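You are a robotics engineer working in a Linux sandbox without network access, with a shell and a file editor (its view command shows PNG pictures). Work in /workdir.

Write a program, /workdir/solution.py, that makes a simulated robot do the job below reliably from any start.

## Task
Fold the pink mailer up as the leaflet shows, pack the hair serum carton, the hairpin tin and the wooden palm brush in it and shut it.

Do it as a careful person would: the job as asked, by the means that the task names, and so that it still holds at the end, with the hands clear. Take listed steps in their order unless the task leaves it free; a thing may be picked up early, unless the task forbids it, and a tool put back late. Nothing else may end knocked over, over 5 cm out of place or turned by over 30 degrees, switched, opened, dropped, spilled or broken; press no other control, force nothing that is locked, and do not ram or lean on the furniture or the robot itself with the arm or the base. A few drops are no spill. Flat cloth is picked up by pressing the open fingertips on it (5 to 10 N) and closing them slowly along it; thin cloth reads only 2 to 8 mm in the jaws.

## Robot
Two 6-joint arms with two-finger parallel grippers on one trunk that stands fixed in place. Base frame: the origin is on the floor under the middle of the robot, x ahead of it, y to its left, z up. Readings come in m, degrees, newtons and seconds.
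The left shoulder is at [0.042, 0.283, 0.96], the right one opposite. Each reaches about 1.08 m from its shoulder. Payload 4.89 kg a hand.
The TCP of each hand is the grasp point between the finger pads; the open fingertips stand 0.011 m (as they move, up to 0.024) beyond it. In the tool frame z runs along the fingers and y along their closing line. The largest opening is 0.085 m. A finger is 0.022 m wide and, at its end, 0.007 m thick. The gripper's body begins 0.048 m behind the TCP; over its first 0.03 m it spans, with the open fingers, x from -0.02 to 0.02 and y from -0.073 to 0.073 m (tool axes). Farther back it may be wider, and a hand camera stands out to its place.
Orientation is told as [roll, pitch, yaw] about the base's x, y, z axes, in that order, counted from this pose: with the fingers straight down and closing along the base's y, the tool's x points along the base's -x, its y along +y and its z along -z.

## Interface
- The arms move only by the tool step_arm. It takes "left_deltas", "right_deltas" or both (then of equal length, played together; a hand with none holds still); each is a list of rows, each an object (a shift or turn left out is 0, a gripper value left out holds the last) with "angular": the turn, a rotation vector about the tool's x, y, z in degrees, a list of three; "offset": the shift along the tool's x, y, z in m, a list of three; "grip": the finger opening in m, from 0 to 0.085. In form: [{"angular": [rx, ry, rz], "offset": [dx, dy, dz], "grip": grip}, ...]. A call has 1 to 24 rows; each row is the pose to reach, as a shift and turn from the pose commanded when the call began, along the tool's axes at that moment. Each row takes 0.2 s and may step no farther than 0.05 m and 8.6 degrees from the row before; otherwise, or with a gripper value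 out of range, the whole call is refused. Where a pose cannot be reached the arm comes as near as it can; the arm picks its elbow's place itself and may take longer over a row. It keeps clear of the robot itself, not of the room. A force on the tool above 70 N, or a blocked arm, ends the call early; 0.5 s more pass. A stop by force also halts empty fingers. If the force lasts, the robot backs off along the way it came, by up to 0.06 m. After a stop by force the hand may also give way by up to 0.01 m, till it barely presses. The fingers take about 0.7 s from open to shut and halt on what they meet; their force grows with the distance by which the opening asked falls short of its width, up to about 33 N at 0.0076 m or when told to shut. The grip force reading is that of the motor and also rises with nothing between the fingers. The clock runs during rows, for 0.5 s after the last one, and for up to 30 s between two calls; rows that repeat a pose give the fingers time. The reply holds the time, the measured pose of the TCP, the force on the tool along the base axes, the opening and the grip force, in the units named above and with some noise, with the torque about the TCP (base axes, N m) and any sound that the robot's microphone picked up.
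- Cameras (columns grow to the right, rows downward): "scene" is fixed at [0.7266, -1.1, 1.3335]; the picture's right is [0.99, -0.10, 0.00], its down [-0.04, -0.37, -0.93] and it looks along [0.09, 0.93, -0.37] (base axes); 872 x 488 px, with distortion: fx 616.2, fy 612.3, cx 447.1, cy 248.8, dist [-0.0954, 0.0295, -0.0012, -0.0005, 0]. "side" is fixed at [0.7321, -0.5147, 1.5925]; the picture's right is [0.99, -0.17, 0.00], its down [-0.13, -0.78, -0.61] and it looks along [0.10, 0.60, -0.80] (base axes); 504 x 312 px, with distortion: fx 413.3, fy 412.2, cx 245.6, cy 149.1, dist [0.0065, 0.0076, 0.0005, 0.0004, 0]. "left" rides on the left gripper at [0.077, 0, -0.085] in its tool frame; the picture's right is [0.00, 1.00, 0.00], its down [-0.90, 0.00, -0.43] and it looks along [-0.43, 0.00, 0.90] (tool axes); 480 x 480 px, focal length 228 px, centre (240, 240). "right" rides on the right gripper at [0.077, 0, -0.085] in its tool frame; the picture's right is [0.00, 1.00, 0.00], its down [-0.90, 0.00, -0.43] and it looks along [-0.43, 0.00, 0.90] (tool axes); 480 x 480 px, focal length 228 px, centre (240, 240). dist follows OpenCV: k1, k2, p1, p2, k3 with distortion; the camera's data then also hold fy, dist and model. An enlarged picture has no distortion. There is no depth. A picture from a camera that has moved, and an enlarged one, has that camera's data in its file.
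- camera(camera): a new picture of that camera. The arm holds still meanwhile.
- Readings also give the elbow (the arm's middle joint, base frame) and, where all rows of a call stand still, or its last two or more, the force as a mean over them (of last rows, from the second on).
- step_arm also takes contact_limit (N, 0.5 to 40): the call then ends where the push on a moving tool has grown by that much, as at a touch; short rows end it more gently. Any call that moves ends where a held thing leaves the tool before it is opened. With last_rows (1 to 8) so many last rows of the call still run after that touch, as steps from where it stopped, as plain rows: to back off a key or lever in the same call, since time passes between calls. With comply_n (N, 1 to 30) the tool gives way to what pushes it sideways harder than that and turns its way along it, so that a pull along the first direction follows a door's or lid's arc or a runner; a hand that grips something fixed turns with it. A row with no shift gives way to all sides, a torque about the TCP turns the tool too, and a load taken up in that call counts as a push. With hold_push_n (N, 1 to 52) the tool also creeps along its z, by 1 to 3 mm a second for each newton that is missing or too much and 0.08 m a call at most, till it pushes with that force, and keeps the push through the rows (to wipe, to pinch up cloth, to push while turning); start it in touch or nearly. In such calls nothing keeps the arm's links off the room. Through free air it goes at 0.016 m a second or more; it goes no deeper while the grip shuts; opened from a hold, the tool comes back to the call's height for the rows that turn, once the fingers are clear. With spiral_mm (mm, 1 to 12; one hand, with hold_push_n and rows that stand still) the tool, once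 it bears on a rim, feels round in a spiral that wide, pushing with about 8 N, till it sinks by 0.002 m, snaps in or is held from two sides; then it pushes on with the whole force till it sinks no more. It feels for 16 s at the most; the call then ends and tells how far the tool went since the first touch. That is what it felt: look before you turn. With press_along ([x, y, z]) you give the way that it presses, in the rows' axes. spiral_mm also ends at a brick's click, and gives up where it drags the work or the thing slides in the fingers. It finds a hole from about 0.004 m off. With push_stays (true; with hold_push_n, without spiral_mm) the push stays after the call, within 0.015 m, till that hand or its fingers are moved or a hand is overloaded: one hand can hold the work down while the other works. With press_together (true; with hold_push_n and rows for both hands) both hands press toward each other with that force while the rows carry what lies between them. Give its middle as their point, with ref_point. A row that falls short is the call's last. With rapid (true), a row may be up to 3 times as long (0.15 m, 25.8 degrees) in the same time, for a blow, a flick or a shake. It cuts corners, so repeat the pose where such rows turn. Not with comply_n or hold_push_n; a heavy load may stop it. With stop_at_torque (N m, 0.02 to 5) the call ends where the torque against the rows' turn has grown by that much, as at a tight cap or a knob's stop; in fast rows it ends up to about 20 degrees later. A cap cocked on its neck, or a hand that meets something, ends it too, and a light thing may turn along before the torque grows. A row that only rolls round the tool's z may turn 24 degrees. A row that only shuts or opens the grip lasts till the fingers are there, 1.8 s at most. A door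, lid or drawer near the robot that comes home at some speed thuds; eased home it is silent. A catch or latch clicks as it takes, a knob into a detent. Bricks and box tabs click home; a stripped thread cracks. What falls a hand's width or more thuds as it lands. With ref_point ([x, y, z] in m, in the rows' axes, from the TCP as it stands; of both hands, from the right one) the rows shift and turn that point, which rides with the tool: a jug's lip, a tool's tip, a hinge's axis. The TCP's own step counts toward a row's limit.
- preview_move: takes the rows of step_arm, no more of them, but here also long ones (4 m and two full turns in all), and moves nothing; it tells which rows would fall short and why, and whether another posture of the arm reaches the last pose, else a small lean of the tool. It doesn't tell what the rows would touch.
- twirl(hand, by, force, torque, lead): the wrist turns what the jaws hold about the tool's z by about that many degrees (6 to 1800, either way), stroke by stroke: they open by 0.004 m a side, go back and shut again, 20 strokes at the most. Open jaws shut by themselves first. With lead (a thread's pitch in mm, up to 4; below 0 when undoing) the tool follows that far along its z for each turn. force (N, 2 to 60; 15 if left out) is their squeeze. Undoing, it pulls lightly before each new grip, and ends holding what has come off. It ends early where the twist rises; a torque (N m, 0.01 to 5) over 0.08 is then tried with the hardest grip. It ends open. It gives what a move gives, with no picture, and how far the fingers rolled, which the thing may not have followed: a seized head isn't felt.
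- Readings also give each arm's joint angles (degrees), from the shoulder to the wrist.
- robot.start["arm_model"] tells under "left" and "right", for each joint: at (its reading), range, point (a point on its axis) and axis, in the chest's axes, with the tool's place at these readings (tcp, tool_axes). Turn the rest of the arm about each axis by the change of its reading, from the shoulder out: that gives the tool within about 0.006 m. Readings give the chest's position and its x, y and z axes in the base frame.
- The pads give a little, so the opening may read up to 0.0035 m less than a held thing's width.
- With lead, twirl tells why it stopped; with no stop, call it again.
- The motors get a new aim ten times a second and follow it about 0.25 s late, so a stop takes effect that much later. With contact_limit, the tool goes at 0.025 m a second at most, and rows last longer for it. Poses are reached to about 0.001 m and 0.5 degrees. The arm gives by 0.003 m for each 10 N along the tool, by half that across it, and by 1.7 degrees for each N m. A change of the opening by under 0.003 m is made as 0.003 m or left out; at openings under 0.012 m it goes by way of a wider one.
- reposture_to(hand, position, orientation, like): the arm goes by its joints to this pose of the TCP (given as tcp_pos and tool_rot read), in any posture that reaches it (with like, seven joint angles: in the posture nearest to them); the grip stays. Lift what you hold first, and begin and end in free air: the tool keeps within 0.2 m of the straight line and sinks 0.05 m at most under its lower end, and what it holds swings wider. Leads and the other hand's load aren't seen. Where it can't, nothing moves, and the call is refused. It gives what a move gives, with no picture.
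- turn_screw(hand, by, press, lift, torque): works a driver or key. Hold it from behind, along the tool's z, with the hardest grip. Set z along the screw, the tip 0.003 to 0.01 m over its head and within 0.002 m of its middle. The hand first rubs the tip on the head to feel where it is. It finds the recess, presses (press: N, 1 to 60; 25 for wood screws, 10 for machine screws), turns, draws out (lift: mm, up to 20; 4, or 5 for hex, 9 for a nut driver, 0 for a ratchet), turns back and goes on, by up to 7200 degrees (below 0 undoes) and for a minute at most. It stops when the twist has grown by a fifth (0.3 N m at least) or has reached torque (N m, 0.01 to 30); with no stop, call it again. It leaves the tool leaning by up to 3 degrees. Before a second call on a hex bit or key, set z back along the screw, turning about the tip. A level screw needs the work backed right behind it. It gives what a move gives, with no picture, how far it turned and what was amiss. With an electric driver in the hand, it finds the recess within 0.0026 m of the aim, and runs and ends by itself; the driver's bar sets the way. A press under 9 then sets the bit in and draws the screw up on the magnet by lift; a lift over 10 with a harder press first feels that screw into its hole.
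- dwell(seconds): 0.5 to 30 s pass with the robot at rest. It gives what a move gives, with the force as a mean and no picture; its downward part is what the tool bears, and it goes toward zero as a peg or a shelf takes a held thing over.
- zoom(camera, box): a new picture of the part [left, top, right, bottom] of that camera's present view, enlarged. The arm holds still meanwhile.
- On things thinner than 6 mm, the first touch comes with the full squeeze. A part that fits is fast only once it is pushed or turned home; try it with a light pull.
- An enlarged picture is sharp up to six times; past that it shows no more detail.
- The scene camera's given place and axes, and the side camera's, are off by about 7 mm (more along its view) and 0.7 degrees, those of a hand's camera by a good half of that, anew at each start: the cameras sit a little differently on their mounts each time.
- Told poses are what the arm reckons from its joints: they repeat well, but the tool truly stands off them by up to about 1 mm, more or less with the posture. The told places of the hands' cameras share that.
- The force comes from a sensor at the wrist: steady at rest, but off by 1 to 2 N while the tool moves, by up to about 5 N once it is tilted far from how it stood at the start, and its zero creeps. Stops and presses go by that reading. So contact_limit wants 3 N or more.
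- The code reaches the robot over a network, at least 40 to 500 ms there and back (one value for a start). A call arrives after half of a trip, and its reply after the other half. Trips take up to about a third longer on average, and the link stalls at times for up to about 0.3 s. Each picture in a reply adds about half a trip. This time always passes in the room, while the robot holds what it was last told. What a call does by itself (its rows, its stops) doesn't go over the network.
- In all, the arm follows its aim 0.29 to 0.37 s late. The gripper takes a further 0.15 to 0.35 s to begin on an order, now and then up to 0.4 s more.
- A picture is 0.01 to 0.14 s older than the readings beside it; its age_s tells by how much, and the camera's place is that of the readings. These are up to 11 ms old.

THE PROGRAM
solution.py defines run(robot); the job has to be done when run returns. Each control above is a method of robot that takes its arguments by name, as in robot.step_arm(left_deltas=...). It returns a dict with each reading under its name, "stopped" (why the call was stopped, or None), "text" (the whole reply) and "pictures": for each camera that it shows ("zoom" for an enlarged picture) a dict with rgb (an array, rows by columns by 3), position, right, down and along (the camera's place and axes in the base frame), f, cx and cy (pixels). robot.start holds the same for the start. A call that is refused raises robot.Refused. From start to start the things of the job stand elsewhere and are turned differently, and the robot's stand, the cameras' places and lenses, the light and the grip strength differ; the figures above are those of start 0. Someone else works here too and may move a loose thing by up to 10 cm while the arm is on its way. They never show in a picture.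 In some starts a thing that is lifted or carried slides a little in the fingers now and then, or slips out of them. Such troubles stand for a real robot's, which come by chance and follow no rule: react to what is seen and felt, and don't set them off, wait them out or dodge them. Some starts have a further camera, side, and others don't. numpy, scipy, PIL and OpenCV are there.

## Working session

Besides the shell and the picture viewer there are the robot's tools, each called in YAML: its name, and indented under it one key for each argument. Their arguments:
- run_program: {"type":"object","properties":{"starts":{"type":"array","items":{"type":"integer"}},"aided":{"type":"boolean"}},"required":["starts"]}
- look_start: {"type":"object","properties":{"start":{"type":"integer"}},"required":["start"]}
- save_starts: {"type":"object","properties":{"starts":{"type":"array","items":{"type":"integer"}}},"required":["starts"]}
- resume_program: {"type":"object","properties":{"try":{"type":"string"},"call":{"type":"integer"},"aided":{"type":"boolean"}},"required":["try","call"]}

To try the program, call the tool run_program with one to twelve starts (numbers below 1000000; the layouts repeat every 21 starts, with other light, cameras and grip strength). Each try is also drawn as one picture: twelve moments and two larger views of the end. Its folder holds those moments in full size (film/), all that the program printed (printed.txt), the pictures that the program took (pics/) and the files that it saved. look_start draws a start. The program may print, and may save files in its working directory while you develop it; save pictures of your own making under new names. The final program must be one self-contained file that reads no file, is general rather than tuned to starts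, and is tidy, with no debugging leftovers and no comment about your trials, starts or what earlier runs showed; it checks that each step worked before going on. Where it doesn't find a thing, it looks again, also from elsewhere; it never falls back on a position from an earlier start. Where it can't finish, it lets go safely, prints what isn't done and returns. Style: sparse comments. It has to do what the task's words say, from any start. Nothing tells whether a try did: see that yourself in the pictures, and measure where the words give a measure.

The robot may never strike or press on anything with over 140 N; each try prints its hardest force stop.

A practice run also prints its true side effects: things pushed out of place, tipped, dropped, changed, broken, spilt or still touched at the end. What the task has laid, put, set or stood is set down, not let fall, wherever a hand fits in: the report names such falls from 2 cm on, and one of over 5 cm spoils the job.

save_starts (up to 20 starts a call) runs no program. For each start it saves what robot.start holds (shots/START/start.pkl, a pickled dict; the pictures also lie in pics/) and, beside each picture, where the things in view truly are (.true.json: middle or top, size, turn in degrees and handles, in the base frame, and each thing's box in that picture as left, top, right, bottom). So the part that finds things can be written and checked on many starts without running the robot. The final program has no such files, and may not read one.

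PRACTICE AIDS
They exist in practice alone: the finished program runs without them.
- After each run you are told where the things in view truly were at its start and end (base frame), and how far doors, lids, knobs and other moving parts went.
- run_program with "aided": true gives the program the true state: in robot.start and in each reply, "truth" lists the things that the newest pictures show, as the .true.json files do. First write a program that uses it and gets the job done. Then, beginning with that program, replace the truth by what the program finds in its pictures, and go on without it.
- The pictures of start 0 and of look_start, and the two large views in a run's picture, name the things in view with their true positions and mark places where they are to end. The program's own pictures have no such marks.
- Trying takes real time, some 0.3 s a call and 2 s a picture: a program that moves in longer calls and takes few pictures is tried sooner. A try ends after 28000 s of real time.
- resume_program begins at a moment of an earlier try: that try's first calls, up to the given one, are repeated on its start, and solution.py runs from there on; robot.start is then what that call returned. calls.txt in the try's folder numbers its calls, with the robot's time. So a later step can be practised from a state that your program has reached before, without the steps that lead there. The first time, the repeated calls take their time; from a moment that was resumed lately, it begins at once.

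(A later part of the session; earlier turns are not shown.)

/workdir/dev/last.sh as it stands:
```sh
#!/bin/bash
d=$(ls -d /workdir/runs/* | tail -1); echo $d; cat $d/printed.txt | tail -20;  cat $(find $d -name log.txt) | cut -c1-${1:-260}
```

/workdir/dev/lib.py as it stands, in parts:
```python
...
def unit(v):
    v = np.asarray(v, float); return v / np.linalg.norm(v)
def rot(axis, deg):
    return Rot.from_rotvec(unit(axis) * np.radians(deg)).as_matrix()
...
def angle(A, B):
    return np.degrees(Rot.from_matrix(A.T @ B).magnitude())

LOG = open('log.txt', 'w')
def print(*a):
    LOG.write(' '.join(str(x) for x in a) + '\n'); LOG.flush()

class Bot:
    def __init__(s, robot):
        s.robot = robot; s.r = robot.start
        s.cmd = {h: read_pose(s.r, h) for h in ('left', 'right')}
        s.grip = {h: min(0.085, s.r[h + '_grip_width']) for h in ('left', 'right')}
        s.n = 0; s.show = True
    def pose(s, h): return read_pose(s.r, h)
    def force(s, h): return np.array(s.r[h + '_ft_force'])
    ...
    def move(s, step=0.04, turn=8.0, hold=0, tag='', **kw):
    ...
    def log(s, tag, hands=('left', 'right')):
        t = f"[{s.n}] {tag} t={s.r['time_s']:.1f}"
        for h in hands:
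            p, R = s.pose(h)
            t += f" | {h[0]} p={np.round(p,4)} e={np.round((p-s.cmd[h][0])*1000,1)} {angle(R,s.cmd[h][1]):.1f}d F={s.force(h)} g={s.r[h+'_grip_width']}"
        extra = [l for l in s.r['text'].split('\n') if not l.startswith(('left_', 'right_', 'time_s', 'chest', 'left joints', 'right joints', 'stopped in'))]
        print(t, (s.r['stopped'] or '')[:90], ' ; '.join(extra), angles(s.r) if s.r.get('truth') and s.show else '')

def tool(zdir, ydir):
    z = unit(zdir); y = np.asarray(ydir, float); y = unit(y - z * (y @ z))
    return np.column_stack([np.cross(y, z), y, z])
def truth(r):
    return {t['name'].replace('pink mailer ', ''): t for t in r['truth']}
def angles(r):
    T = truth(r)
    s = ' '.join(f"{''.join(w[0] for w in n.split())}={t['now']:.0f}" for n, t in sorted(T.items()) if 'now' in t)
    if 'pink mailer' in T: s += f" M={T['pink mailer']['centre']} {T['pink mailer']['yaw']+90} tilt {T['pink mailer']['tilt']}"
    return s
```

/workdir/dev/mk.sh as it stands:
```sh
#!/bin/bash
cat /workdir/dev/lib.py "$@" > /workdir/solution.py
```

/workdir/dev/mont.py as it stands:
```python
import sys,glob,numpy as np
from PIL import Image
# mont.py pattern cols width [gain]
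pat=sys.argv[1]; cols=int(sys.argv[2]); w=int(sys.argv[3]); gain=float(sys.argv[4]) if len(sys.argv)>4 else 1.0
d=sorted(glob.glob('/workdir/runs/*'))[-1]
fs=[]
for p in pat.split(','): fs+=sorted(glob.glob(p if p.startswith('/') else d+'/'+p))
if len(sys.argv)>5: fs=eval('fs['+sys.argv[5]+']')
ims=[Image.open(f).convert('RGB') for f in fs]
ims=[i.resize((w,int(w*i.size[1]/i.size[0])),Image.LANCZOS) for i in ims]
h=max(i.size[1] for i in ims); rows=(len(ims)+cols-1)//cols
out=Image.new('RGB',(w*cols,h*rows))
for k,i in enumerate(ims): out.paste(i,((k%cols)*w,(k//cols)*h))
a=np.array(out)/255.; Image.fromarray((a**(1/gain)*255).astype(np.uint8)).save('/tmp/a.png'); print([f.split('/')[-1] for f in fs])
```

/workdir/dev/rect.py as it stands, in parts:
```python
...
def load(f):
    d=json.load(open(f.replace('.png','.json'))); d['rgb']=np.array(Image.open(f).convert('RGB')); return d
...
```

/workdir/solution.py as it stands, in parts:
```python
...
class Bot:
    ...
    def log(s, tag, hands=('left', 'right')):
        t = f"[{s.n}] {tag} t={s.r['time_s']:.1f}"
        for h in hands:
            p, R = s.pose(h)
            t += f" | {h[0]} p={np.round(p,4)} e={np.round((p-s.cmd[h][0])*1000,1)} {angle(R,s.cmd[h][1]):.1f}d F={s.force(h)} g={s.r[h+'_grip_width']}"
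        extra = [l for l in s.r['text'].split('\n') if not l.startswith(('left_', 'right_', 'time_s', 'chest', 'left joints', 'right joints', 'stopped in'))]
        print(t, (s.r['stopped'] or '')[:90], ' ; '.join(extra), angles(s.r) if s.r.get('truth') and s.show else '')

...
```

View /tmp/b.png

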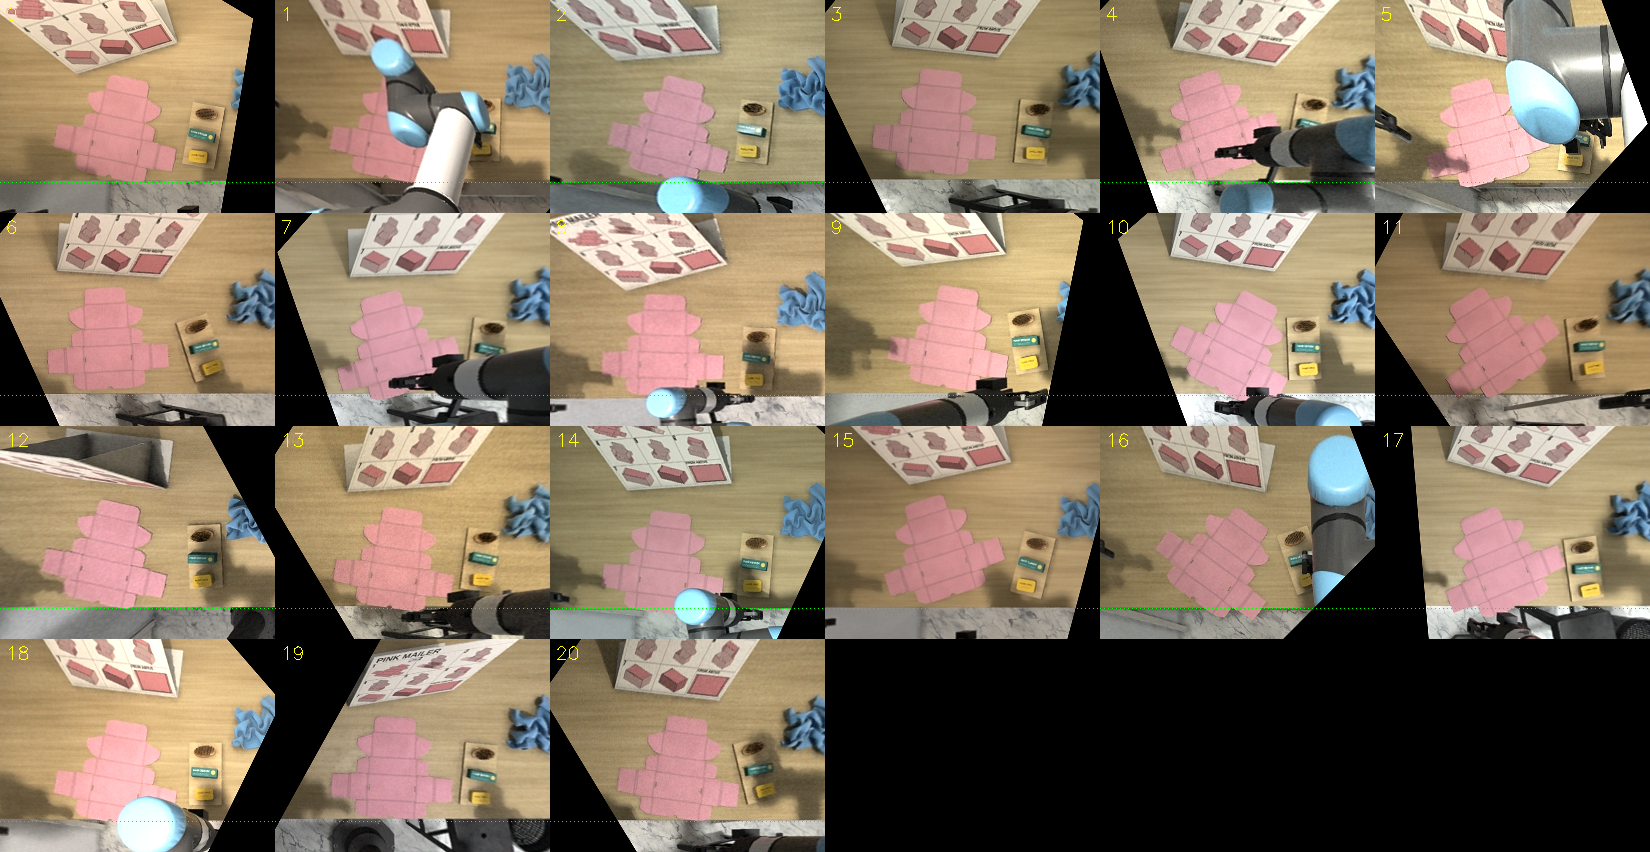

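View /tmp/c.png

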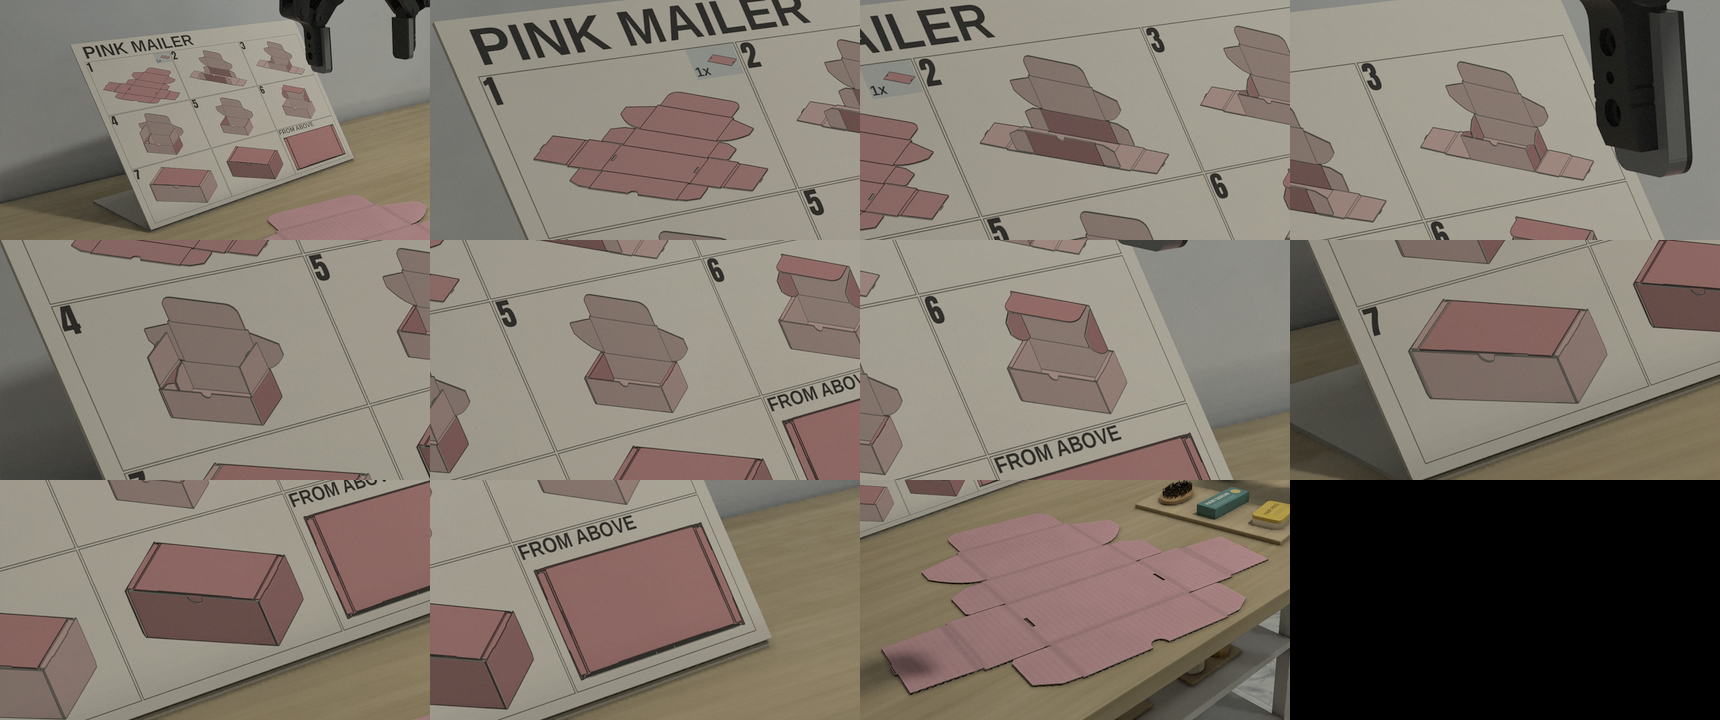

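```bash
cd /workdir && python3 - <<'E'
import pickle,json,glob,numpy as np
st=pickle.load(open('shots/0/start.pkl','rb'))
print(json.dumps(st['arm_model'])[:2500]); print([k for k in st])
for s in range(21):
    T={}
    for f in glob.glob(f'shots/{s}/pics/*.true.json'):
        for t in json.load(open(f))['things']: T[t['name']]=t
    m=T['pink mailer']; b=T.get('goods board')
    a=np.radians(b['yaw']+90); U=np.array([np.cos(a),np.sin(a)]); V=np.array([-U[1],U[0]]); c=np.array(b['centre'][:2])
    st=pickle.load(open(f'shots/{s}/start.pkl','rb'))
    print(s,m['centre'],m['yaw']+90,'board',np.round(c-0.125*U+0.065*V,3),np.round(c+0.125*U+0.065*V,3),st['chest position'],[k for k in T if 'mailer' not in k][4:])
E
```

```text
{"left": {"at": [7.37, 8.55, 0.0, 101.11, 109.72, 90.0, 7.28], "range": [[-170.0, 170.0], [-95.0, 112.0], [0.0, 0.0], [2.0, 164.0], [-66.0, 273.0], [-170.0, 170.0], [-175.0, 175.0]], "point": [[0.06, 0.42, 0.0], [0.0423, 0.2831, 0.0], [0.0423, 0.2831, 0.0], [0.1218, 0.405, 0.4203], [0.4879, 0.3576, 0.2884], [0.4716, 0.2317, 0.2884], [0.5709, 0.2188, 0.1885]], "axis": [[0.0, 0.0, -1.0], [0.1282, 0.9917, 0.0], [0.0, 0.0, 0.0], [0.1282, 0.9917, 0.0], [-0.1282, -0.9917, 0.0], [0.9917, -0.1282, 0.0009], [-0.0009, 0.0001, 1.0]], "slides": [false, false, false, false, false, false, false], "tcp": [0.571, 0.2188, 0.0464], "tool_axes": [[-1.0, 0.0015, -0.0009], [0.0015, 1.0, -0.0001], [0.0009, -0.0001, -1.0]]}, "right": {"at": [0.66, 4.61, 0.0, 104.79, 109.39, 90.0, 0.7], "range": [[-170.0, 170.0], [-95.0, 112.0], [0.0, 0.0], [2.0, 164.0], [-66.0, 273.0], [-170.0, 170.0], [-175.0, 175.0]], "point": [[0.06, -0.42, 0.0], [0.0584, -0.282, 0.0], [0.0584, -0.282, 0.0], [0.0941, -0.4126, 0.4236], [0.4638, -0.4083, 0.2934], [0.4623, -0.2813, 0.2934], [0.5623, -0.2802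, 0.1934]], "axis": [[0.0, 0.0, 1.0], [-0.0116, 0.9999, 0.0], [0.0, 0.0, 0.0], [-0.0116, 0.9999, 0.0], [0.0116, -0.9999, 0.0], [-0.9999, -0.0116, 0.0002], [-0.0002, -0.0001, -1.0]], "slides": [false, false, false, false, false, false, false], "tcp": [0.5623, -0.2802, 0.0514], "tool_axes": [[-1.0, 0.0006, 0.0002], [0.0006, 1.0, -0.0001], [-0.0002, -0.0001, -1.0]]}}
['stopped', 'text', 'time_s', 'left_tcp_pos', 'left_tool_rot', 'left_ft_force', 'left_ft_torque', 'left_grip_width', 'left_gripper_force', 'left_joint angles', 'left_elbow', 'right_tcp_pos', 'right_tool_rot', 'right_ft_force', 'right_ft_torque', 'right_grip_width', 'right_gripper_force', 'right_joint angles', 'right_elbow', 'chest position', 'chest axes', 'pictures', 'arm_model']
0 [0.761, 0.191, 0.741] -12.0 board [ 0.698 -0.077] [ 0.944 -0.121] [-0.0001, -0.0001, 0.9599] []
1 [0.749, 0.179, 0.741] -10.0 board [ 0.699 -0.123] [ 0.949 -0.127] [-0.0, -0.0001, 0.9599] []Traceback (most recent call last):
  File "<stdin>", line 9, in <module>
TypeError: 'NoneType' object is not subscriptable
```

```bash
cd /workdir && cat > dev/kin.py <<'E'
import numpy as np
from scipy.spatial.transform import Rotation as Rot
class Arm:
    def __init__(s, start, h):
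        m = start['arm_model'][h]; k = [0, 1, 3, 4, 5, 6]
        A = np.array(start['chest axes']).T; o = np.array(start['chest position'])
        s.q0 = np.array(m['at'])[k]; s.lim = np.array(m['range'])[k]
        s.pt = np.array(m['point'])[k] @ A.T + o; s.ax = np.array(m['axis'])[k] @ A.T
        s.ax /= np.linalg.norm(s.ax, axis=1)[:, None]
        s.p0 = A @ m['tcp'] + o; s.R0 = A @ np.array(m['tool_axes']).T
        s.q = s.q0.copy()
    def fk(s, q):
        R = np.eye(3); t = np.zeros(3); P = []; W = []
        for a, p, d in zip(s.ax, s.pt, np.radians(q - s.q0)):
            P.append(R @ p + t); W.append(R @ a)
            Q = Rot.from_rotvec(a * d).as_matrix(); t = R @ (p - Q @ p) + t; R = R @ Q
        return R @ s.p0 + t, R @ s.R0, np.array(P), np.array(W)
    def ik(s, p, R, q=None, n=30):
        q = (s.q if q is None else q).copy()
        for _ in range(n):
            pp, RR, P, W = s.fk(q)
            e = np.r_[p - pp, 0.3 * Rot.from_matrix(R @ RR.T).as_rotvec()]
            if np.linalg.norm(e) < 1e-5: break
            J = np.vstack([np.cross(W, pp - P).T, 0.3 * W.T])
            d = np.degrees(J.T @ np.linalg.solve(J @ J.T + 1e-5 * np.eye(6), e))
            q = np.clip(q + d * min(1, 15 / np.abs(d).max()), s.lim[:, 0], s.lim[:, 1])
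        return q, np.linalg.norm(e)
E
cat > dev/fake.py <<'E'
"""Kinematic stand-in for the robot: python3 dev/fake.py START"""
import sys, pickle, json, glob, os, numpy as np
sys.path.insert(0, '/workdir/dev')
from kin import Arm, Rot
DOWN = np.diag([-1., 1, -1])
def seg(a, b, c, d):
    t = np.linspace(0, 1, 12)[:, None]
    return np.linalg.norm((a + (b - a) * t)[:, None] - (c + (d - c) * t)[None], axis=2).min()
class Fake:
    class Refused(Exception): pass
    def __init__(s, n):
        st = pickle.load(open(f'/workdir/shots/{n}/start.pkl', 'rb')); T = {}
        for f in glob.glob(f'/workdir/shots/{n}/pics/*.true.json'):
            for t in json.load(open(f))['things']: T[t['name']] = t
        st['truth'] = list(T.values()); s.start = st; s.t = 0
        s.arm = {h: Arm(st, h) for h in ('left', 'right')}
        s.cmd = {h: a.fk(a.q)[:2] for h, a in s.arm.items()}; s.g = {'left': .085, 'right': .085}
    def caps(s, h):
        p, R, P, W = s.arm[h].fk(s.arm[h].q); z = R[:, 2]; x = R[:, 0]
        w2 = p - 0.242 * z; w1 = P[4]; w0 = P[3]; el = P[2]
        return {'fore': (el, w0, .04), 'w1': (w0 - (w1 - w0) * .3, w1, .042), 'w2': (w1 - (w2 - w1) * .45, w2, .042), 'w3': (w2 - .045 * z, p - .085 * z, .04),
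                'cam': (p + .07 * x - .085 * z, p + .077 * x - .085 * z, .022), 'fing': (p - .06 * z, p + .01 * z, .014)}
    def reply(s, note=''):
        r = dict(s.start); r['text'] = note; r['time_s'] = s.t; r['stopped'] = None
        for h, a in s.arm.items():
            p, R = a.fk(a.q)[:2]; r[h + '_tcp_pos'] = p; r[h + '_tool_rot'] = Rot.from_matrix(R @ DOWN).as_euler('xyz', degrees=True)
            r[h + '_joint angles'] = list(np.round(np.insert(a.q, 2, 0), 0)); r[h + '_grip_width'] = s.g[h]
        return r
    def step_arm(s, **k):
        rows = {h: k[h + '_deltas'] for h in s.arm if h + '_deltas' in k}; base = dict(s.cmd); worst = 0; gap = (9, ''); low = (9, ''); j5 = 90
        for i in range(len(next(iter(rows.values())))):
            s.t += .2
            for h, rr in rows.items():
                p0, R0 = base[h]; d = rr[i]
                s.cmd[h] = (p0 + R0 @ d.get('offset', [0, 0, 0]), R0 @ Rot.from_rotvec(d.get('angular', [0, 0, 0]), degrees=True).as_matrix())
                s.g[h] = d.get('grip', s.g[h]); a = s.arm[h]; a.q, e = a.ik(*s.cmd[h]); worst = max(worst, e); j5 = min(j5, abs(a.q[4]), 180 - abs(a.q[4]))
            L, Rr = s.caps('left'), s.caps('right')
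            for n, a in L.items():
                for m, b in Rr.items(): gap = min(gap, (seg(a[0], a[1], b[0], b[1]) - a[2] - b[2], n + '-' + m))
            for h, C in (('l', L), ('r', Rr)):
                for n, a in C.items():
                    if n != 'fing':
                        for t in np.linspace(0, 1, 6):
                            p = a[0] + (a[1] - a[0]) * t; low = min(low, (np.hypot(max(0, .62 - p[0]), max(0, p[2] - .74)) - a[2], h + n))
        note = (f'UNREACH {worst*1000:.0f} ' if worst > 5e-4 else '') + (f'GAP {gap[0]:.3f} {gap[1]} ' if gap[0] < .03 else '') + (f'TABLE {low[0]:.3f} {low[1]} ' if low[0] < .015 else '') + (f'SING {j5:.0f}' if j5 < 20 else '')
        r = s.reply(note)
        if 'contact_limit' in k: r['fake'] = True
        return r
    def dwell(s, seconds): return s.reply()
    def camera(s, camera): return s.reply()
    def zoom(s, camera, box): return s.reply()
if __name__ == '__main__':
    os.chdir('/tmp'); ns = {}; exec(open('/workdir/solution.py').read(), ns); ns['FAKE'] = True
    ns['run'](Fake(int(sys.argv[1]))); ns['LOG'].flush(); print(open('/tmp/log.txt').read())
E
python3 - <<'E'
import pickle,sys,numpy as np
sys.path.insert(0,'/workdir/dev')
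from kin import *
st=pickle.load(open('/workdir/shots/0/start.pkl','rb'))
a=Arm(st,'left'); print(a.fk(a.q)[:2])
import glob
for f in sorted(glob.glob('/workdir/runs/011_start9/**/r_*.pkl',recursive=True)):
    r=pickle.load(open(f,'rb'))
    if 'left_joint angles' not in r: print(r.keys()); break
    q=np.array(r['left_joint angles'])[[0,1,3,4,5,6]]; p,R,_,_=a.fk(q)
    print(q,np.round(p-r['left_tcp_pos'],4), np.degrees(Rot.from_matrix(R.T@Rot.from_euler('xyz',r['left_tool_rot'],degrees=True).as_matrix()@np.diag([-1,1,-1])).magnitude()))
E
```

```text
(array([0.57098752, 0.2184716 , 1.0063    ]), array([[-9.999994e-01,  1.900000e-03,  8.999600e-04],
       [ 1.900000e-03,  9.999994e-01, -1.003600e-04],
       [-9.000000e-04, -1.000000e-04, -1.000000e+00]]))
[  -8.7    1.6  109.1   93.7   26.6 -108.8] [-0.     -0.0005 -0.0002] 0.05908413851395507
[  -8.7    1.6  109.1   93.7   26.6 -108.8] [-0.     -0.0005 -0.0001] 0.05908413851395507
[  -8.7    1.6  109.1   93.7   26.6 -108.8] [-0.     -0.0005 -0.0001] 0.05908413851395507
[  -8.7    1.6  109.1   93.7   26.6 -108.8] [-0.     -0.0005 -0.0001] 0.05908413851395507
```

```bash
cd /workdir && python3 - <<'E'
import re
s=open('dev/lib.py').read()
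s=s.replace('''t += f" | {h[0]} p={np.round(p,4)} e={np.round((p-s.cmd[h][0])*1000,1)} {angle(R,s.cmd[h][1]):.1f}d F={s.force(h)} g={s.r[h+'_grip_width']}"''',
'''e = np.linalg.norm(p - s.cmd[h][0]) * 1000; da = angle(R, s.cmd[h][1])
            t += f" |{h[0]} F={np.round(s.force(h)).astype(int)}" + (f" e={e:.0f},{da:.0f}d" if e > 2 or da > 1.5 else '')
            if FAKE or s.joints: t += f" q={np.delete(np.round(s.r[h+'_joint angles']).astype(int), 2)}"''')
s=s.replace("t = f\"[{s.n}] {tag} t={s.r['time_s']:.1f}\"","t = f'[{s.n}] {tag}'")
s=s.replace("s.n = 0; s.show = True","s.n = 0; s.show = False; s.joints = False")
s=s.replace("LOG = open","FAKE = False\nLOG = open")
s+='''
def reach(w):
    return 0.0237 + np.sqrt(0.057 ** 2 - (w / 2 - 0.0065) ** 2) - np.sqrt(0.057 ** 2 - 0.0065 ** 2)
def sd(a): return np.sin(np.radians(a))
def cd(a): return np.cos(np.radians(a))
class Frame:
    def __init__(s, x, y, yaw):
        s.c = np.array([x, y, 0.74]); s.yaw = yaw; s.M = rot(Z, yaw)
    def p(s, *q): return s.c + s.M @ np.array(q[0] if len(q) == 1 else q, float)
    def at(s, q, R, w=0.0, off=(0, 0, 0)):
        """Pose that puts the point off (tool axes, from the fingertips' middle) at q; q and R in this frame."""
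        R = s.M @ R
        return (s.p(q) - R @ (np.array(off, float) + [0, 0, reach(w)]), R, w)
def snap(b, cam, P, half):
    """Zoom of a fixed camera on the point P."""
    c = b.robot.start['pictures'][cam] if 'pictures' in b.robot.start and cam in b.robot.start['pictures'] else CAMS[cam]
    q = np.array([c['right'], c['down'], c['along']]) @ (P - np.array(c['position']))
    u, v, r = c['cx'] + c['f'] * q[0] / q[2], c['cy'] + c['f'] * q[1] / q[2], c['f'] * half / q[2]
    H, W = c['rgb'].shape[:2]; k = H / W
    box = [int(max(0, u - r)), int(max(0, v - r * k)), int(min(W, u + r)), int(min(H, v + r * k))]
    b.r = b.robot.zoom(camera=cam, box=box); b.n += 1
    return b.r
def true_frame(b):
    m = truth(b.r)['pink mailer']; yaw = m['yaw'] + 90
    return Frame(m['centre'][0], m['centre'][1], yaw)
'''
open('dev/lib.py','w').write(s)
E
cat > dev/e4.py <<'E'

def look(b, F, tag, half=0.3, z=0.03):
    if FAKE: return F
    snap(b, 'side', F.p(0.02, 0, z), half); print('  #', b.n, tag, angles(b.r))
    G = true_frame(b)
    if abs((G.yaw - F.yaw + 180) % 360 - 180) > 90: G = Frame(G.c[0], G.c[1], G.yaw + 180)
    return G

def drag(b, h, F, goals):
    w = 0.085
    b.move(**{h: F.at((0, 0, 0.06), DOWN, w)}, tag='over')
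    b.move(**{h: F.at((0, 0, 0.008), DOWN, w)}, tag='near')
    b.move(**{h: F.at((0, 0, -0.001), DOWN, w)}, step=0.003, hold=2, tag='press')
    b.move(**{h: [G.at((0, 0, -0.001), DOWN, w) for G in goals]}, step=0.012, turn=5, hold=2, tag='drag')
    b.move(**{h: goals[-1].at((0, 0, 0.08), DOWN, w)}, tag='up')

def wall_pose(F, th, r=0.052, v=0.074, sgn=1, roll=None):
    e = np.array([sgn * cd(th), 0, sd(th)]); n = np.array([-sgn * sd(th), 0, cd(th)])
    z = unit(-Y + 0.33 * n - 0.15 * e)
    R = tool(z, np.cross(z, -n))
    return F.at(np.array([sgn * 0.0515, v, 0.0015]) + r * e - 0.0015 * n, R, 0.0, (-0.011, 0, 0))

def run(robot):
    b = Bot(robot); F = true_frame(b)
    b.move(right=(np.array([0.5, -0.25, 1.0]), DOWN, 0.07), tag='park')
    G = Frame(0.675, 0.2, 90)
    drag(b, 'left', F, [Frame(0.72, 0.22, F.yaw), Frame(0.70, 0.22, 60), G])
    p, R, _ = wall_pose(G, -25)
    b.move(left=[(np.array([0.53, 0.25, 0.92]), DOWN, 0.0), (p + [-0.06, 0, 0.1], R), (p + [-0.06, 0, 0], R)], tag='to edge')
    F = look(b, G, 'dragged')
    RH = rot(Y, -35) @ DOWN
    hold = lambda z: F.at((-0.022, 0, z), RH, 0.07, (0.011, 0, 0))
    b.move(right=[hold(0.08), hold(0.008)], tag='holder')
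    b.move(right=hold(-0.006), step=0.003, hold=2, tag='press')
    b.move(left=wall_pose(F, -25), step=0.02, tag='under')
    a = -25
    for th in (45, 90, 125, 155):
        b.move(left=[wall_pose(F, t) for t in np.arange(a + 5, th + 1, 5)], hold=2, tag=f'fold {th}'); a = th
        b.log('', ['right']); look(b, F, f'at {th}')
    b.move(left=[wall_pose(F, t) for t in np.arange(a - 5, 59, -5)], hold=2, tag='back')
    look(b, F, 'released')
    b.move(right=hold(0.12), step=0.02, tag='up')
    look(b, F, 'free')
E
dev/mk.sh dev/e4.py && python3 dev/fake.py 9
```

```text
[1] park |r F=[0 0 0] q=[  5  -2 113 111  90   5]   
[2] over |l F=[0 0 0] q=[  9  46  74 121  90   0]   
[3] near |l F=[0 0 0] q=[  9  50  75 126  90   0]   
[4] press |l F=[0 0 0] q=[  9  51  76 127  90   0]   
[5] drag |l F=[0 0 0] q=[  7  41  96 137  90  82]   
[6] drag |l F=[0 0 0] q=[  8  41  97 138  90  98]   
[7] up |l F=[0 0 0] q=[  8  33  95 128  90  98]   
[8] to edge |l F=[0 0 0] e=172,38d q=[ -4  81 141 273  82  22]  UNREACH 262  
[9] to edge |l F=[0 0 0] e=281,62d q=[ -2 112 113 273  89  27]  UNREACH 731  
[10] holder |r F=[0 0 0] q=[ 27  58  72 147  59 -58]   
[11] press |r F=[0 0 0] q=[ 27  59  72 148  59 -58]   
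[12] under |l F=[0 0 0] e=178,39d q=[ -1 102 100 273  89  27]  UNREACH 362  
[13] fold 45 |l F=[0 0 0] e=124,33d q=[-19  87 120 273  52 -39]  UNREACH 297  
[13]  |r F=[0 0 0] q=[ 27  59  72 148  59 -58]  UNREACH 297  
[14] fold 90 |l F=[0 0 0] e=42,10d q=[-12  72 131 273  60 -92]  UNREACH 196  
[14]  |r F=[0 0 0] q=[ 27  59  72 148  59 -58]  UNREACH 196  
[15] fold 125 |l F=[0 0 0] q=[   2   64  133  269   82 -125]  UNREACH 54  
[15]  |r F=[0 0 0] q=[ 27  59  72 148  59 -58]  UNREACH 54  
[16] fold 155 |l F=[0 0 0] q=[  14   63  129  261  103 -149]   
[16]  |r F=[0 0 0] q=[ 27  59  72 148  59 -58]   
[17] back |l F=[0 0 0] e=95,25d q=[-19  82 124 273  52 -57]  UNREACH 163  
[18] up |r F=[0 0 0] q=[ 27  49  71 137  59 -58]   
```

```bash
cd /workdir && python3 - <<'E'
import pickle,json,glob,numpy as np
for s in range(21):
    T={}
    for f in glob.glob(f'shots/{s}/pics/*.true.json'):
        for t in json.load(open(f))['things']: T[t['name']]=t
    m=T['pink mailer']; b=T.get('goods board')
    if b is None: print(s,'no board', m['centre']); continue
    a=np.radians(b['yaw']+90); U=np.array([np.cos(a),np.sin(a)]); V=np.array([-U[1],U[0]]); c=np.array(b['centre'][:2])
    print(s,m['centre'][:2],m['yaw']+90,'board',np.round(c-0.125*U+0.065*V,3),np.round(c+0.125*U+0.065*V,3),b['size'][:2])
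E
python3 - <<'E'
import re
s=open('/workdir/dev/e4.py').read()
s=s.replace("z = unit(-Y + 0.33 * n - 0.15 * e)","k = np.interp(th, [0, 60], [-0.2, 0.3])\n    z = unit(-Y + k * n - 0.15 * e)")
s=s.replace("G = Frame(0.675, 0.2, 90)","G = Frame(0.675, 0.14, 90)")
s=s.replace("p, R, _ = wall_pose(G, -25)","p, R, _ = wall_pose(G, 0); p = p - [0, 0, 0.03]")
s=s.replace("(p + [-0.06, 0, 0.1], R), (p + [-0.06, 0, 0], R)]","(p + [-0.06, 0, 0.1], R)]")
s=s.replace("b.move(left=wall_pose(F, -25), step=0.02, tag='under')\n    a = -25","p, R, _ = wall_pose(F, 0)\n    b.move(left=[(p + [-0.09, 0, 0.05], R), (p + [-0.08, 0, -0.025], R), (p + [0, 0, -0.025], R), (p, R)], step=0.02, tag='under')\n    a = 0")
open('/workdir/dev/e4.py','w').write(s)
E
dev/mk.sh dev/e4.py && python3 dev/fake.py 9
```

```text
0 [0.761, 0.191] -12.0 board [ 0.698 -0.077] [ 0.944 -0.121] [0.13, 0.25]
1 [0.749, 0.179] -10.0 board [ 0.699 -0.123] [ 0.949 -0.127] [0.13, 0.25]
2 no board [0.767, 0.19, 0.741]
3 [0.777, 0.216] -6.0 board [ 0.696 -0.093] [ 0.945 -0.119] [0.13, 0.25]
4 no board [0.782, 0.177, 0.741]
5 [0.743, 0.19] 15.0 board [ 0.667 -0.084] [ 0.915 -0.119] [0.13, 0.25]
6 [0.77, 0.209] 3.0 board [ 0.673 -0.138] [ 0.911 -0.061] [0.13, 0.25]
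7 [0.748, 0.16] 15.0 board [ 0.681 -0.1  ] [ 0.929 -0.135] [0.13, 0.25]
8 [0.76, 0.191] -2.0 board [ 0.663 -0.117] [ 0.912 -0.135] [0.13, 0.25]
9 [0.776, 0.173] -9.0 board [ 0.704 -0.108] [ 0.951 -0.069] [0.13, 0.25]
10 [0.757, 0.129] -27.0 board [ 0.684 -0.107] [ 0.934 -0.099] [0.13, 0.25]
11 [0.779, 0.147] 32.0 board [ 0.678 -0.127] [ 0.927 -0.101] [0.13, 0.25]
12 [0.768, 0.215] -13.0 board [ 0.709 -0.126] [ 0.958 -0.113] [0.13, 0.25]
13 [0.741, 0.171] -8.0 board [ 0.701 -0.097] [ 0.949 -0.128] [0.13, 0.25]
14 [0.735, 0.202] -8.0 board [ 0.681 -0.095] [ 0.93  -0.117] [0.13, 0.25]
15 [0.793, 0.183] 18.0 board [ 0.695 -0.08 ] [ 0.938 -0.14 ] [0.13, 0.25]
16 [0.759, 0.21] -36.0 board [ 0.68  -0.132] [ 0.916 -0.051] [0.13, 0.25]
17 [0.739, 0.134] 23.0 board [ 0.648 -0.127] [ 0.896 -0.092] [0.13, 0.25]
18 [0.739, 0.191] -10.0 board [ 0.687 -0.104] [ 0.937 -0.104] [0.13, 0.25]
19 [0.757, 0.189] -3.0 board [ 0.692 -0.079] [ 0.941 -0.105] [0.13, 0.25]
20 [0.759, 0.14] -8.0 board [ 0.69  -0.135] [ 0.933 -0.075] [0.13, 0.25]
[1] park |r F=[0 0 0] q=[  5  -2 113 111  90   5]   
[2] over |l F=[0 0 0] q=[  9  46  74 121  90   0]   
[3] near |l F=[0 0 0] q=[  9  50  75 126  90   0]   
[4] press |l F=[0 0 0] q=[  9  51  76 127  90   0]   
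[5] drag |l F=[0 0 0] q=[  9  42  94 136  90  82]   
[6] drag |l F=[0 0 0] q=[ 13  43  93 136  90 103]   
[7] up |l F=[0 0 0] q=[ 13  35  91 126  90 103]   
[8] to edge |l F=[0 0 0] e=90,20d q=[  1  74 140 273  83  -1]  UNREACH 138  
[9] holder |r F=[0 0 0] q=[ 22  54  80 149  58 -63]   
[10] press |r F=[0 0 0] q=[ 22  55  80 150  58 -63]   
[11] under |l F=[0 0 0] e=43,9d q=[  1  79 125 273  82  -1]  UNREACH 238  
[12] fold 45 |l F=[0 0 0] e=97,22d q=[ -2  82 122 273  75 -44]  UNREACH 149  
[12]  |r F=[0 0 0] q=[ 22  55  80 150  58 -63]  UNREACH 149  
[13] fold 90 |l F=[0 0 0] e=29,6d q=[  1  70 128 273  75 -90]  UNREACH 150  
[13]  |r F=[0 0 0] q=[ 22  55  80 150  58 -63]  UNREACH 150  
[14] fold 125 |l F=[0 0 0] q=[  14   63  128  265   94 -121]  UNREACH 29  
[14]  |r F=[0 0 0] q=[ 22  55  80 150  58 -63]  UNREACH 29  
[15] fold 155 |l F=[0 0 0] q=[  23   63  123  255  113 -146]   
[15]  |r F=[0 0 0] q=[ 22  55  80 150  58 -63]   
[16] back |l F=[0 0 0] e=89,21d q=[ -5  80 123 273  66 -58]  UNREACH 141  
[17] up |r F=[0 0 0] q=[ 22  44  79 138  58 -63]   
```

```bash
cd /workdir && cat > dev/e4.py <<'E'

def look(b, F, tag, half=0.3, z=0.03):
    if FAKE: return F
    snap(b, 'side', F.p(0.02, 0, z), half); print('  #', b.n, tag, angles(b.r))
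    if 'pink mailer' not in truth(b.r): return F
    G = true_frame(b)
    if abs((G.yaw - F.yaw + 180) % 360 - 180) > 90: G = Frame(G.c[0], G.c[1], G.yaw + 180)
    return G

def drag(b, h, F, goals):
    w = 0.085
    b.move(**{h: F.at((0, 0, 0.06), DOWN, w)}, tag='over')
    b.move(**{h: F.at((0, 0, 0.008), DOWN, w)}, tag='near')
    b.move(**{h: F.at((0, 0, -0.001), DOWN, w)}, step=0.003, hold=2, tag='press')
    b.move(**{h: [G.at((0, 0, -0.001), DOWN, w) for G in goals]}, step=0.012, turn=5, hold=2, tag='drag')
    b.move(**{h: goals[-1].at((0, 0, 0.08), DOWN, w)}, tag='up')

def wall_pose(F, th, r=0.052, v=-0.074):
    e = np.array([cd(th), 0, sd(th)]); n = np.array([-sd(th), 0, cd(th)])
    z = unit(Y + np.interp(th, [0, 45], [0.0, 0.3]) * n - 0.15 * e)
    R = tool(z, np.cross(z, -n))
    return F.at(np.array([0.0515, v, 0.0015]) + r * e - 0.0015 * n, R, 0.0, (-0.011, 0, 0))

def run(robot):
    b = Bot(robot); F = true_frame(b)
    G = Frame(0.675, 0.30, -90)
    drag(b, 'left', F, [Frame(0.72, 0.28, F.yaw), Frame(0.70, 0.30, -45), G])
    F = look(b, G, 'dragged')
    RH = rot(Y, -35) @ DOWN
    hold = lambda z: F.at((-0.022, 0, z), RH, 0.07, (0.011, 0, 0))
    b.move(left=[hold(0.08), hold(0.008)], tag='holder')
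    b.move(left=hold(-0.006), step=0.003, hold=2, tag='press')
    p, R, _ = wall_pose(F, 0)
    b.move(right=[(np.array([0.5, 0.0, 0.92]), rot(Y, -45) @ DOWN, 0.0), (p + [-0.09, 0, 0.05], R)], tag='to edge')
    b.move(right=[(p + [-0.08, 0, -0.02], R), (p + [0, 0, -0.02], R), (p, R)], step=0.02, tag='under')
    a = 0
    for th in (45, 90, 125, 155):
        b.move(right=[wall_pose(F, t) for t in np.arange(a + 5, th + 1, 5)], hold=2, tag=f'fold {th}'); a = th
        b.log('', ['left']); look(b, F, f'at {th}')
    b.move(right=[wall_pose(F, t) for t in np.arange(a - 5, 59, -5)], hold=2, tag='back')
    look(b, F, 'released')
    b.move(left=hold(0.12), step=0.02, tag='up')
    look(b, F, 'free')
E
dev/mk.sh dev/e4.py && python3 dev/fake.py 9
```

```text
[1] over |l F=[0 0 0] q=[  9  46  74 121  90   0]   
[2] near |l F=[0 0 0] q=[  9  50  75 126  90   0]   
[3] press |l F=[0 0 0] q=[  9  51  76 127  90   0]   
[4] drag |l F=[0 0 0] q=[ -1  39 100 139  90 -71]   
[5] drag |l F=[0 0 0] q=[ -1  38 102 140  90 -91]   
[6] up |l F=[0 0 0] q=[ -1  30 100 130  90 -91]   
[7] holder |l F=[0 0 0] q=[ -16   38  104  131   57 -110]   
[8] press |l F=[0 0 0] q=[ -16   40  104  133   57 -110]   
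[9] to edge |r F=[0 0 0] q=[ 59  80  73 244 141   0]   
[10] under |r F=[0 0 0] q=[ 52  89  60 239 134   0]   
[11] fold 45 |r F=[0 0 0] q=[ 49  86  65 248 121 -48]   
[11]  |l F=[0 0 0] q=[ -16   40  104  133   57 -110]   
[12] fold 90 |r F=[0 0 0] q=[ 51  76  72 228 124 -82]   
[12]  |l F=[0 0 0] q=[ -16   40  104  133   57 -110]   
[13] fold 125 |r F=[0 0 0] q=[  55   74   66  208  133 -106]   
[13]  |l F=[0 0 0] q=[ -16   40  104  133   57 -110]   
[14] fold 155 |r F=[0 0 0] q=[  58   79   54  190  144 -127]   
[14]  |l F=[0 0 0] q=[ -16   40  104  133   57 -110]   
[15] back |r F=[0 0 0] q=[ 49  82  69 243 121 -60]   
[16] up |l F=[0 0 0] q=[ -16   27  101  117   57 -110]   
```

run_program:
  starts: [9]
  aided: true

```text
start 9: the program ran to its end; ended at 46 s after 23 calls; force stops 2, the hardest at 84 N; side effects: gift box right side is still touched; gift box right inner is still touched; picture: runs/012_start9/film.png
truly, at the start (base frame, m): pink mailer middle [0.776, 0.173, 0.741], turned -99.0 degrees; hair serum carton middle [0.838, -0.153, 0.757], turned -85.0 degrees; pink mailer inside top [0.78, 0.172, 0.743], turned -99.0 degrees; hairpin tin middle [0.754, -0.167, 0.756], turned -78.0 degrees; wooden palm brush middle [0.922, -0.14, 0.757], turned -75.0 degrees; pink mailer left front ear middle [0.712, 0.302, 0.741], turned to -0.0 degrees (shut 90.0, open 0.0); pink mailer front wall middle [0.691, 0.187, 0.741], turned to 0.0 degrees (shut 90.0, open 0.0); pink mailer left outer wall middle [0.798, 0.304, 0.741], turned to -0.0 degrees (shut 90.0, open 0.0); goods board middle [0.838, -0.153, 0.744], turned -81.0 degrees; pink mailer left wall top middle [0.804, 0.341, 0.741], turned to -0.0 degrees (shut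 90.0, open 0.0); pink mailer left inner wall middle [0.81, 0.378, 0.741], turned to -0.0 degrees (shut 90.0, open 0.0); pink mailer left back ear middle [0.878, 0.275, 0.741], turned to 0.0 degrees (shut 90.0, open 0.0); pink mailer back wall middle [0.861, 0.158, 0.741], turned to -0.0 degrees (shut 90.0, open 0.0); pink mailer right inner wall middle [0.742, -0.032, 0.741], turned to -0.0 degrees (shut 90.0, open 0.0); pink mailer right front ear middle [0.673, 0.07, 0.741], turned to -0.0 degrees (shut 90.0, open 0.0); hair towel middle [0.989, -0.393, 0.758], its own corners [[0.944, -0.27, 0.744], [1.063, -0.308, 0.743], [1.13, -0.418, 0.743], [0.932, -0.479, 0.743]], 34% lying open
truly, at the end (base frame, m): pink mailer middle [0.709, 0.233, 0.781], turned -116.0 degrees; hair serum carton middle [0.838, -0.153, 0.757], turned -85.0 degrees; pink mailer inside top [0.711, 0.231, 0.784], turned -116.0 degrees; hairpin tin middle [0.754, -0.167, 0.756], turned -78.0 degrees; wooden palm brush middle [0.922, -0.14, 0.757], turned -75.0 degrees; pink mailer right outer wall middle [0.652, 0.115, 0.754], turned to -3.4 degrees (shut 90.0, open 0.0); pink mailer right wall top middle [0.636, 0.082, 0.745], turned to 0.2 degrees (shut 90.0, open 0.0); pink mailer right inner wall middle [0.621, 0.049, 0.737], turned to 0.0 degrees (shut 90.0, open 0.0); pink mailer right front ear middle [0.591, 0.169, 0.726], turned to 0.0 degrees (shut 90.0, open 0.0); pink mailer right back ear middle [0.723, 0.089, 0.795], turned to 0.1 degrees (shut 90.0, open 0.0); pink mailer back wall middle [0.775, 0.192, 0.818], turned to -1.4 degrees (shut 90.0, open 0.0); pink mailer left back ear middle [0.825, 0.296, 0.839], turned to 0.4 degrees (shut 90.0, open 0.0); pink mailer front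 wall middle [0.641, 0.273, 0.747], turned to 7.6 degrees (shut 90.0, open 0.0); pink mailer left outer wall middle [0.767, 0.35, 0.805], turned to -0.2 degrees (shut 90.0, open 0.0); pink mailer left front ear middle [0.693, 0.376, 0.77], turned to 0.3 degrees (shut 90.0, open 0.0); pink mailer lid middle [0.841, 0.152, 0.852], turned to -0.5 degrees (shut 90.0, open 0.0)
truly, parts that move: pink mailer left front ear turns from 90 (shut) to 0 (open) degrees: -0 at the start, -0 to 0.3 on the way, 0.3 at the end; pink mailer front wall turns from 90 (shut) to 0 (open) degrees: 0 at the start, 0 to 20.2 on the way, 7.6 at the end; pink mailer left outer wall turns from 90 (shut) to 0 (open) degrees: -0 at the start, -0.2 to 0.3 on the way, -0.2 at the end; pink mailer left wall top turns from 90 (shut) to 0 (open) degrees: -0 at the start, -0 to -0 on the way, -0 at the end; pink mailer left inner wall turns from 90 (shut) to 0 (open) degrees: -0 at the start, -0 to -0 on the way, 0 at the end; pink mailer left back ear turns from 90 (shut) to 0 (open) degrees: 0 at the start, 0 to 0.4 on the way, 0.4 at the end; pink mailer back wall turns from 90 (shut) to 0 (open) degrees: -0 at the start, -1.9 to -0 on the way, -1.4 at the end; pink mailer right inner wall turns from 90 (shut) to 0 (open) degrees: -0 at the start, -0 to 1 on the way, 0 at the end
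```

```bash
cd /workdir && dev/last.sh 200; python3 dev/mont.py 'pics/*zoom.png' 4 400 1.3
```

```text
/workdir/runs/012_start9
[1] over |l F=[-1  0  0]   
[2] near |l F=[-1  0  1]   
[3] press |l F=[-2  1  7] e=4,0d   
[4] drag |l F=[2 2 7] e=3,1d   
[5] drag |l F=[1 2 8] e=4,0d   
[6] up |l F=[0 0 0]   
  # 7 dragged bw=-0 fw=0 lbe=0 lfe=0 liw=0 low=0 lwt=-0 rbe=0 rfe=0 row=-0 rwt=0 M=[0.708, 0.234, 0.742] -26.0 tilt 0
[8] holder |l F=[2 0 0]   
[9] press |l F=[ 0  0 17] e=8,0d   
[10] to edge |r F=[-1  0  2] e=31,9d stopped in row 21 (right hand): the arm was blocked (forearm on something outside); the co the right forearm leant on something, up to 159 N ; hardest press of bas
[11] under |r F=[-1  0  2] e=128,9d stopped in row 3 (right hand): the arm was blocked; the commanded pose is now the measured the right forearm leant on something, up to 53 N ; hardest press of base,
[12] fold 45 |r F=[0 0 3] e=118,51d stopped in row 2 (right hand): the arm was blocked (forearm on something outside); the com the right forearm leant on something, up to 75 N ; hardest press of base,
[12]  |l F=[0 0 4] e=9,0d stopped in row 2 (right hand): the arm was blocked (forearm on something outside); the com the right forearm leant on something, up to 75 N ; hardest press of base, trunk or 
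  # 13 at 45 bw=-0 fw=0 lbe=0 lfe=0 low=0 lwt=-0 rbe=0 rfe=0 riw=0 row=0 rwt=0 M=[0.711, 0.235, 0.741] -26.0 tilt 0
[14] fold 90 |r F=[0 0 2] e=106,92d stopped in row 2 (right hand): the arm was blocked (forearm on something outside); the com the right forearm leant on something, up to 51 N ; hardest press of base,
[14]  |l F=[1 0 2] e=9,0d stopped in row 2 (right hand): the arm was blocked (forearm on something outside); the com the right forearm leant on something, up to 51 N ; hardest press of base, trunk or 
  # 15 at 90 bw=-0 fw=0 lbe=0 lfe=0 low=0 lwt=-0 rbe=0 rfe=0 riw=-0 row=0 rwt=0 M=[0.712, 0.235, 0.741] -26.0 tilt 0
[16] fold 125 |r F=[-1  1  2] e=87,116d stopped in row 4 (right hand): the arm was blocked (forearm on something outside); the com the right forearm leant on something, up to 61 N ; hardest press of b
[16]  |l F=[2 0 3] e=9,0d stopped in row 4 (right hand): the arm was blocked (forearm on something outside); the com the right forearm leant on something, up to 61 N ; hardest press of base, trunk or 
  # 17 at 125 bw=-0 fw=0 lbe=0 lfe=0 low=0 lwt=-0 rbe=0 rfe=0 riw=-0 row=0 rwt=0 M=[0.712, 0.235, 0.741] -26.0 tilt 0
[18] fold 155 |r F=[ 0  1 10] e=65,123d stopped in row 6 (right hand): the force on the tool passed its limit at 79 N (the reading hardest press of base, trunk or arm so far: 75 N ; stops so far: 6, t
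[18]  |l F=[0 1 4] e=15,1d stopped in row 6 (right hand): the force on the tool passed its limit at 79 N (the reading hardest press of base, trunk or arm so far: 75 N ; stops so far: 6, the hardest at
  # 19 at 155 bw=-2 fw=12 lbe=0 lfe=0 low=0 lwt=-0 rbe=0 rfe=0 riw=1 row=-7 rwt=0 M=[0.713, 0.235, 0.754] -27.0 tilt 13
[20] back |r F=[-1 -2 15] e=108,62d stopped in row 4 (right hand): the force on the tool passed its limit at 84 N (the reading hardest press of base, trunk or arm so far: 75 N ; stops so far: 7, the h
  # 21 released bw=-1 fw=20 lbe=0 lfe=0 low=-0 lwt=-0 rbe=0 rfe=0 riw=1 row=-12 rwt=0 M=[0.714, 0.232, 0.766] -29.0 tilt 24
[22] up |l F=[ 2  0 -1] e=19,1d  hardest press of base, trunk or arm so far: 75 N ; stops so far: 7, the hardest at 84 N 
  # 23 free bw=-1 fw=8 lbe=0 lfe=0 low=-0 l=-0 rbe=0 rfe=0 riw=0 row=-3 rwt=0 M=[0.709, 0.233, 0.781] -26.0 tilt 28
['009_zoom.png', '017_zoom.png', '020_zoom.png', '022_zoom.png', '025_zoom.png', '027_zoom.png', '030_zoom.png']
```

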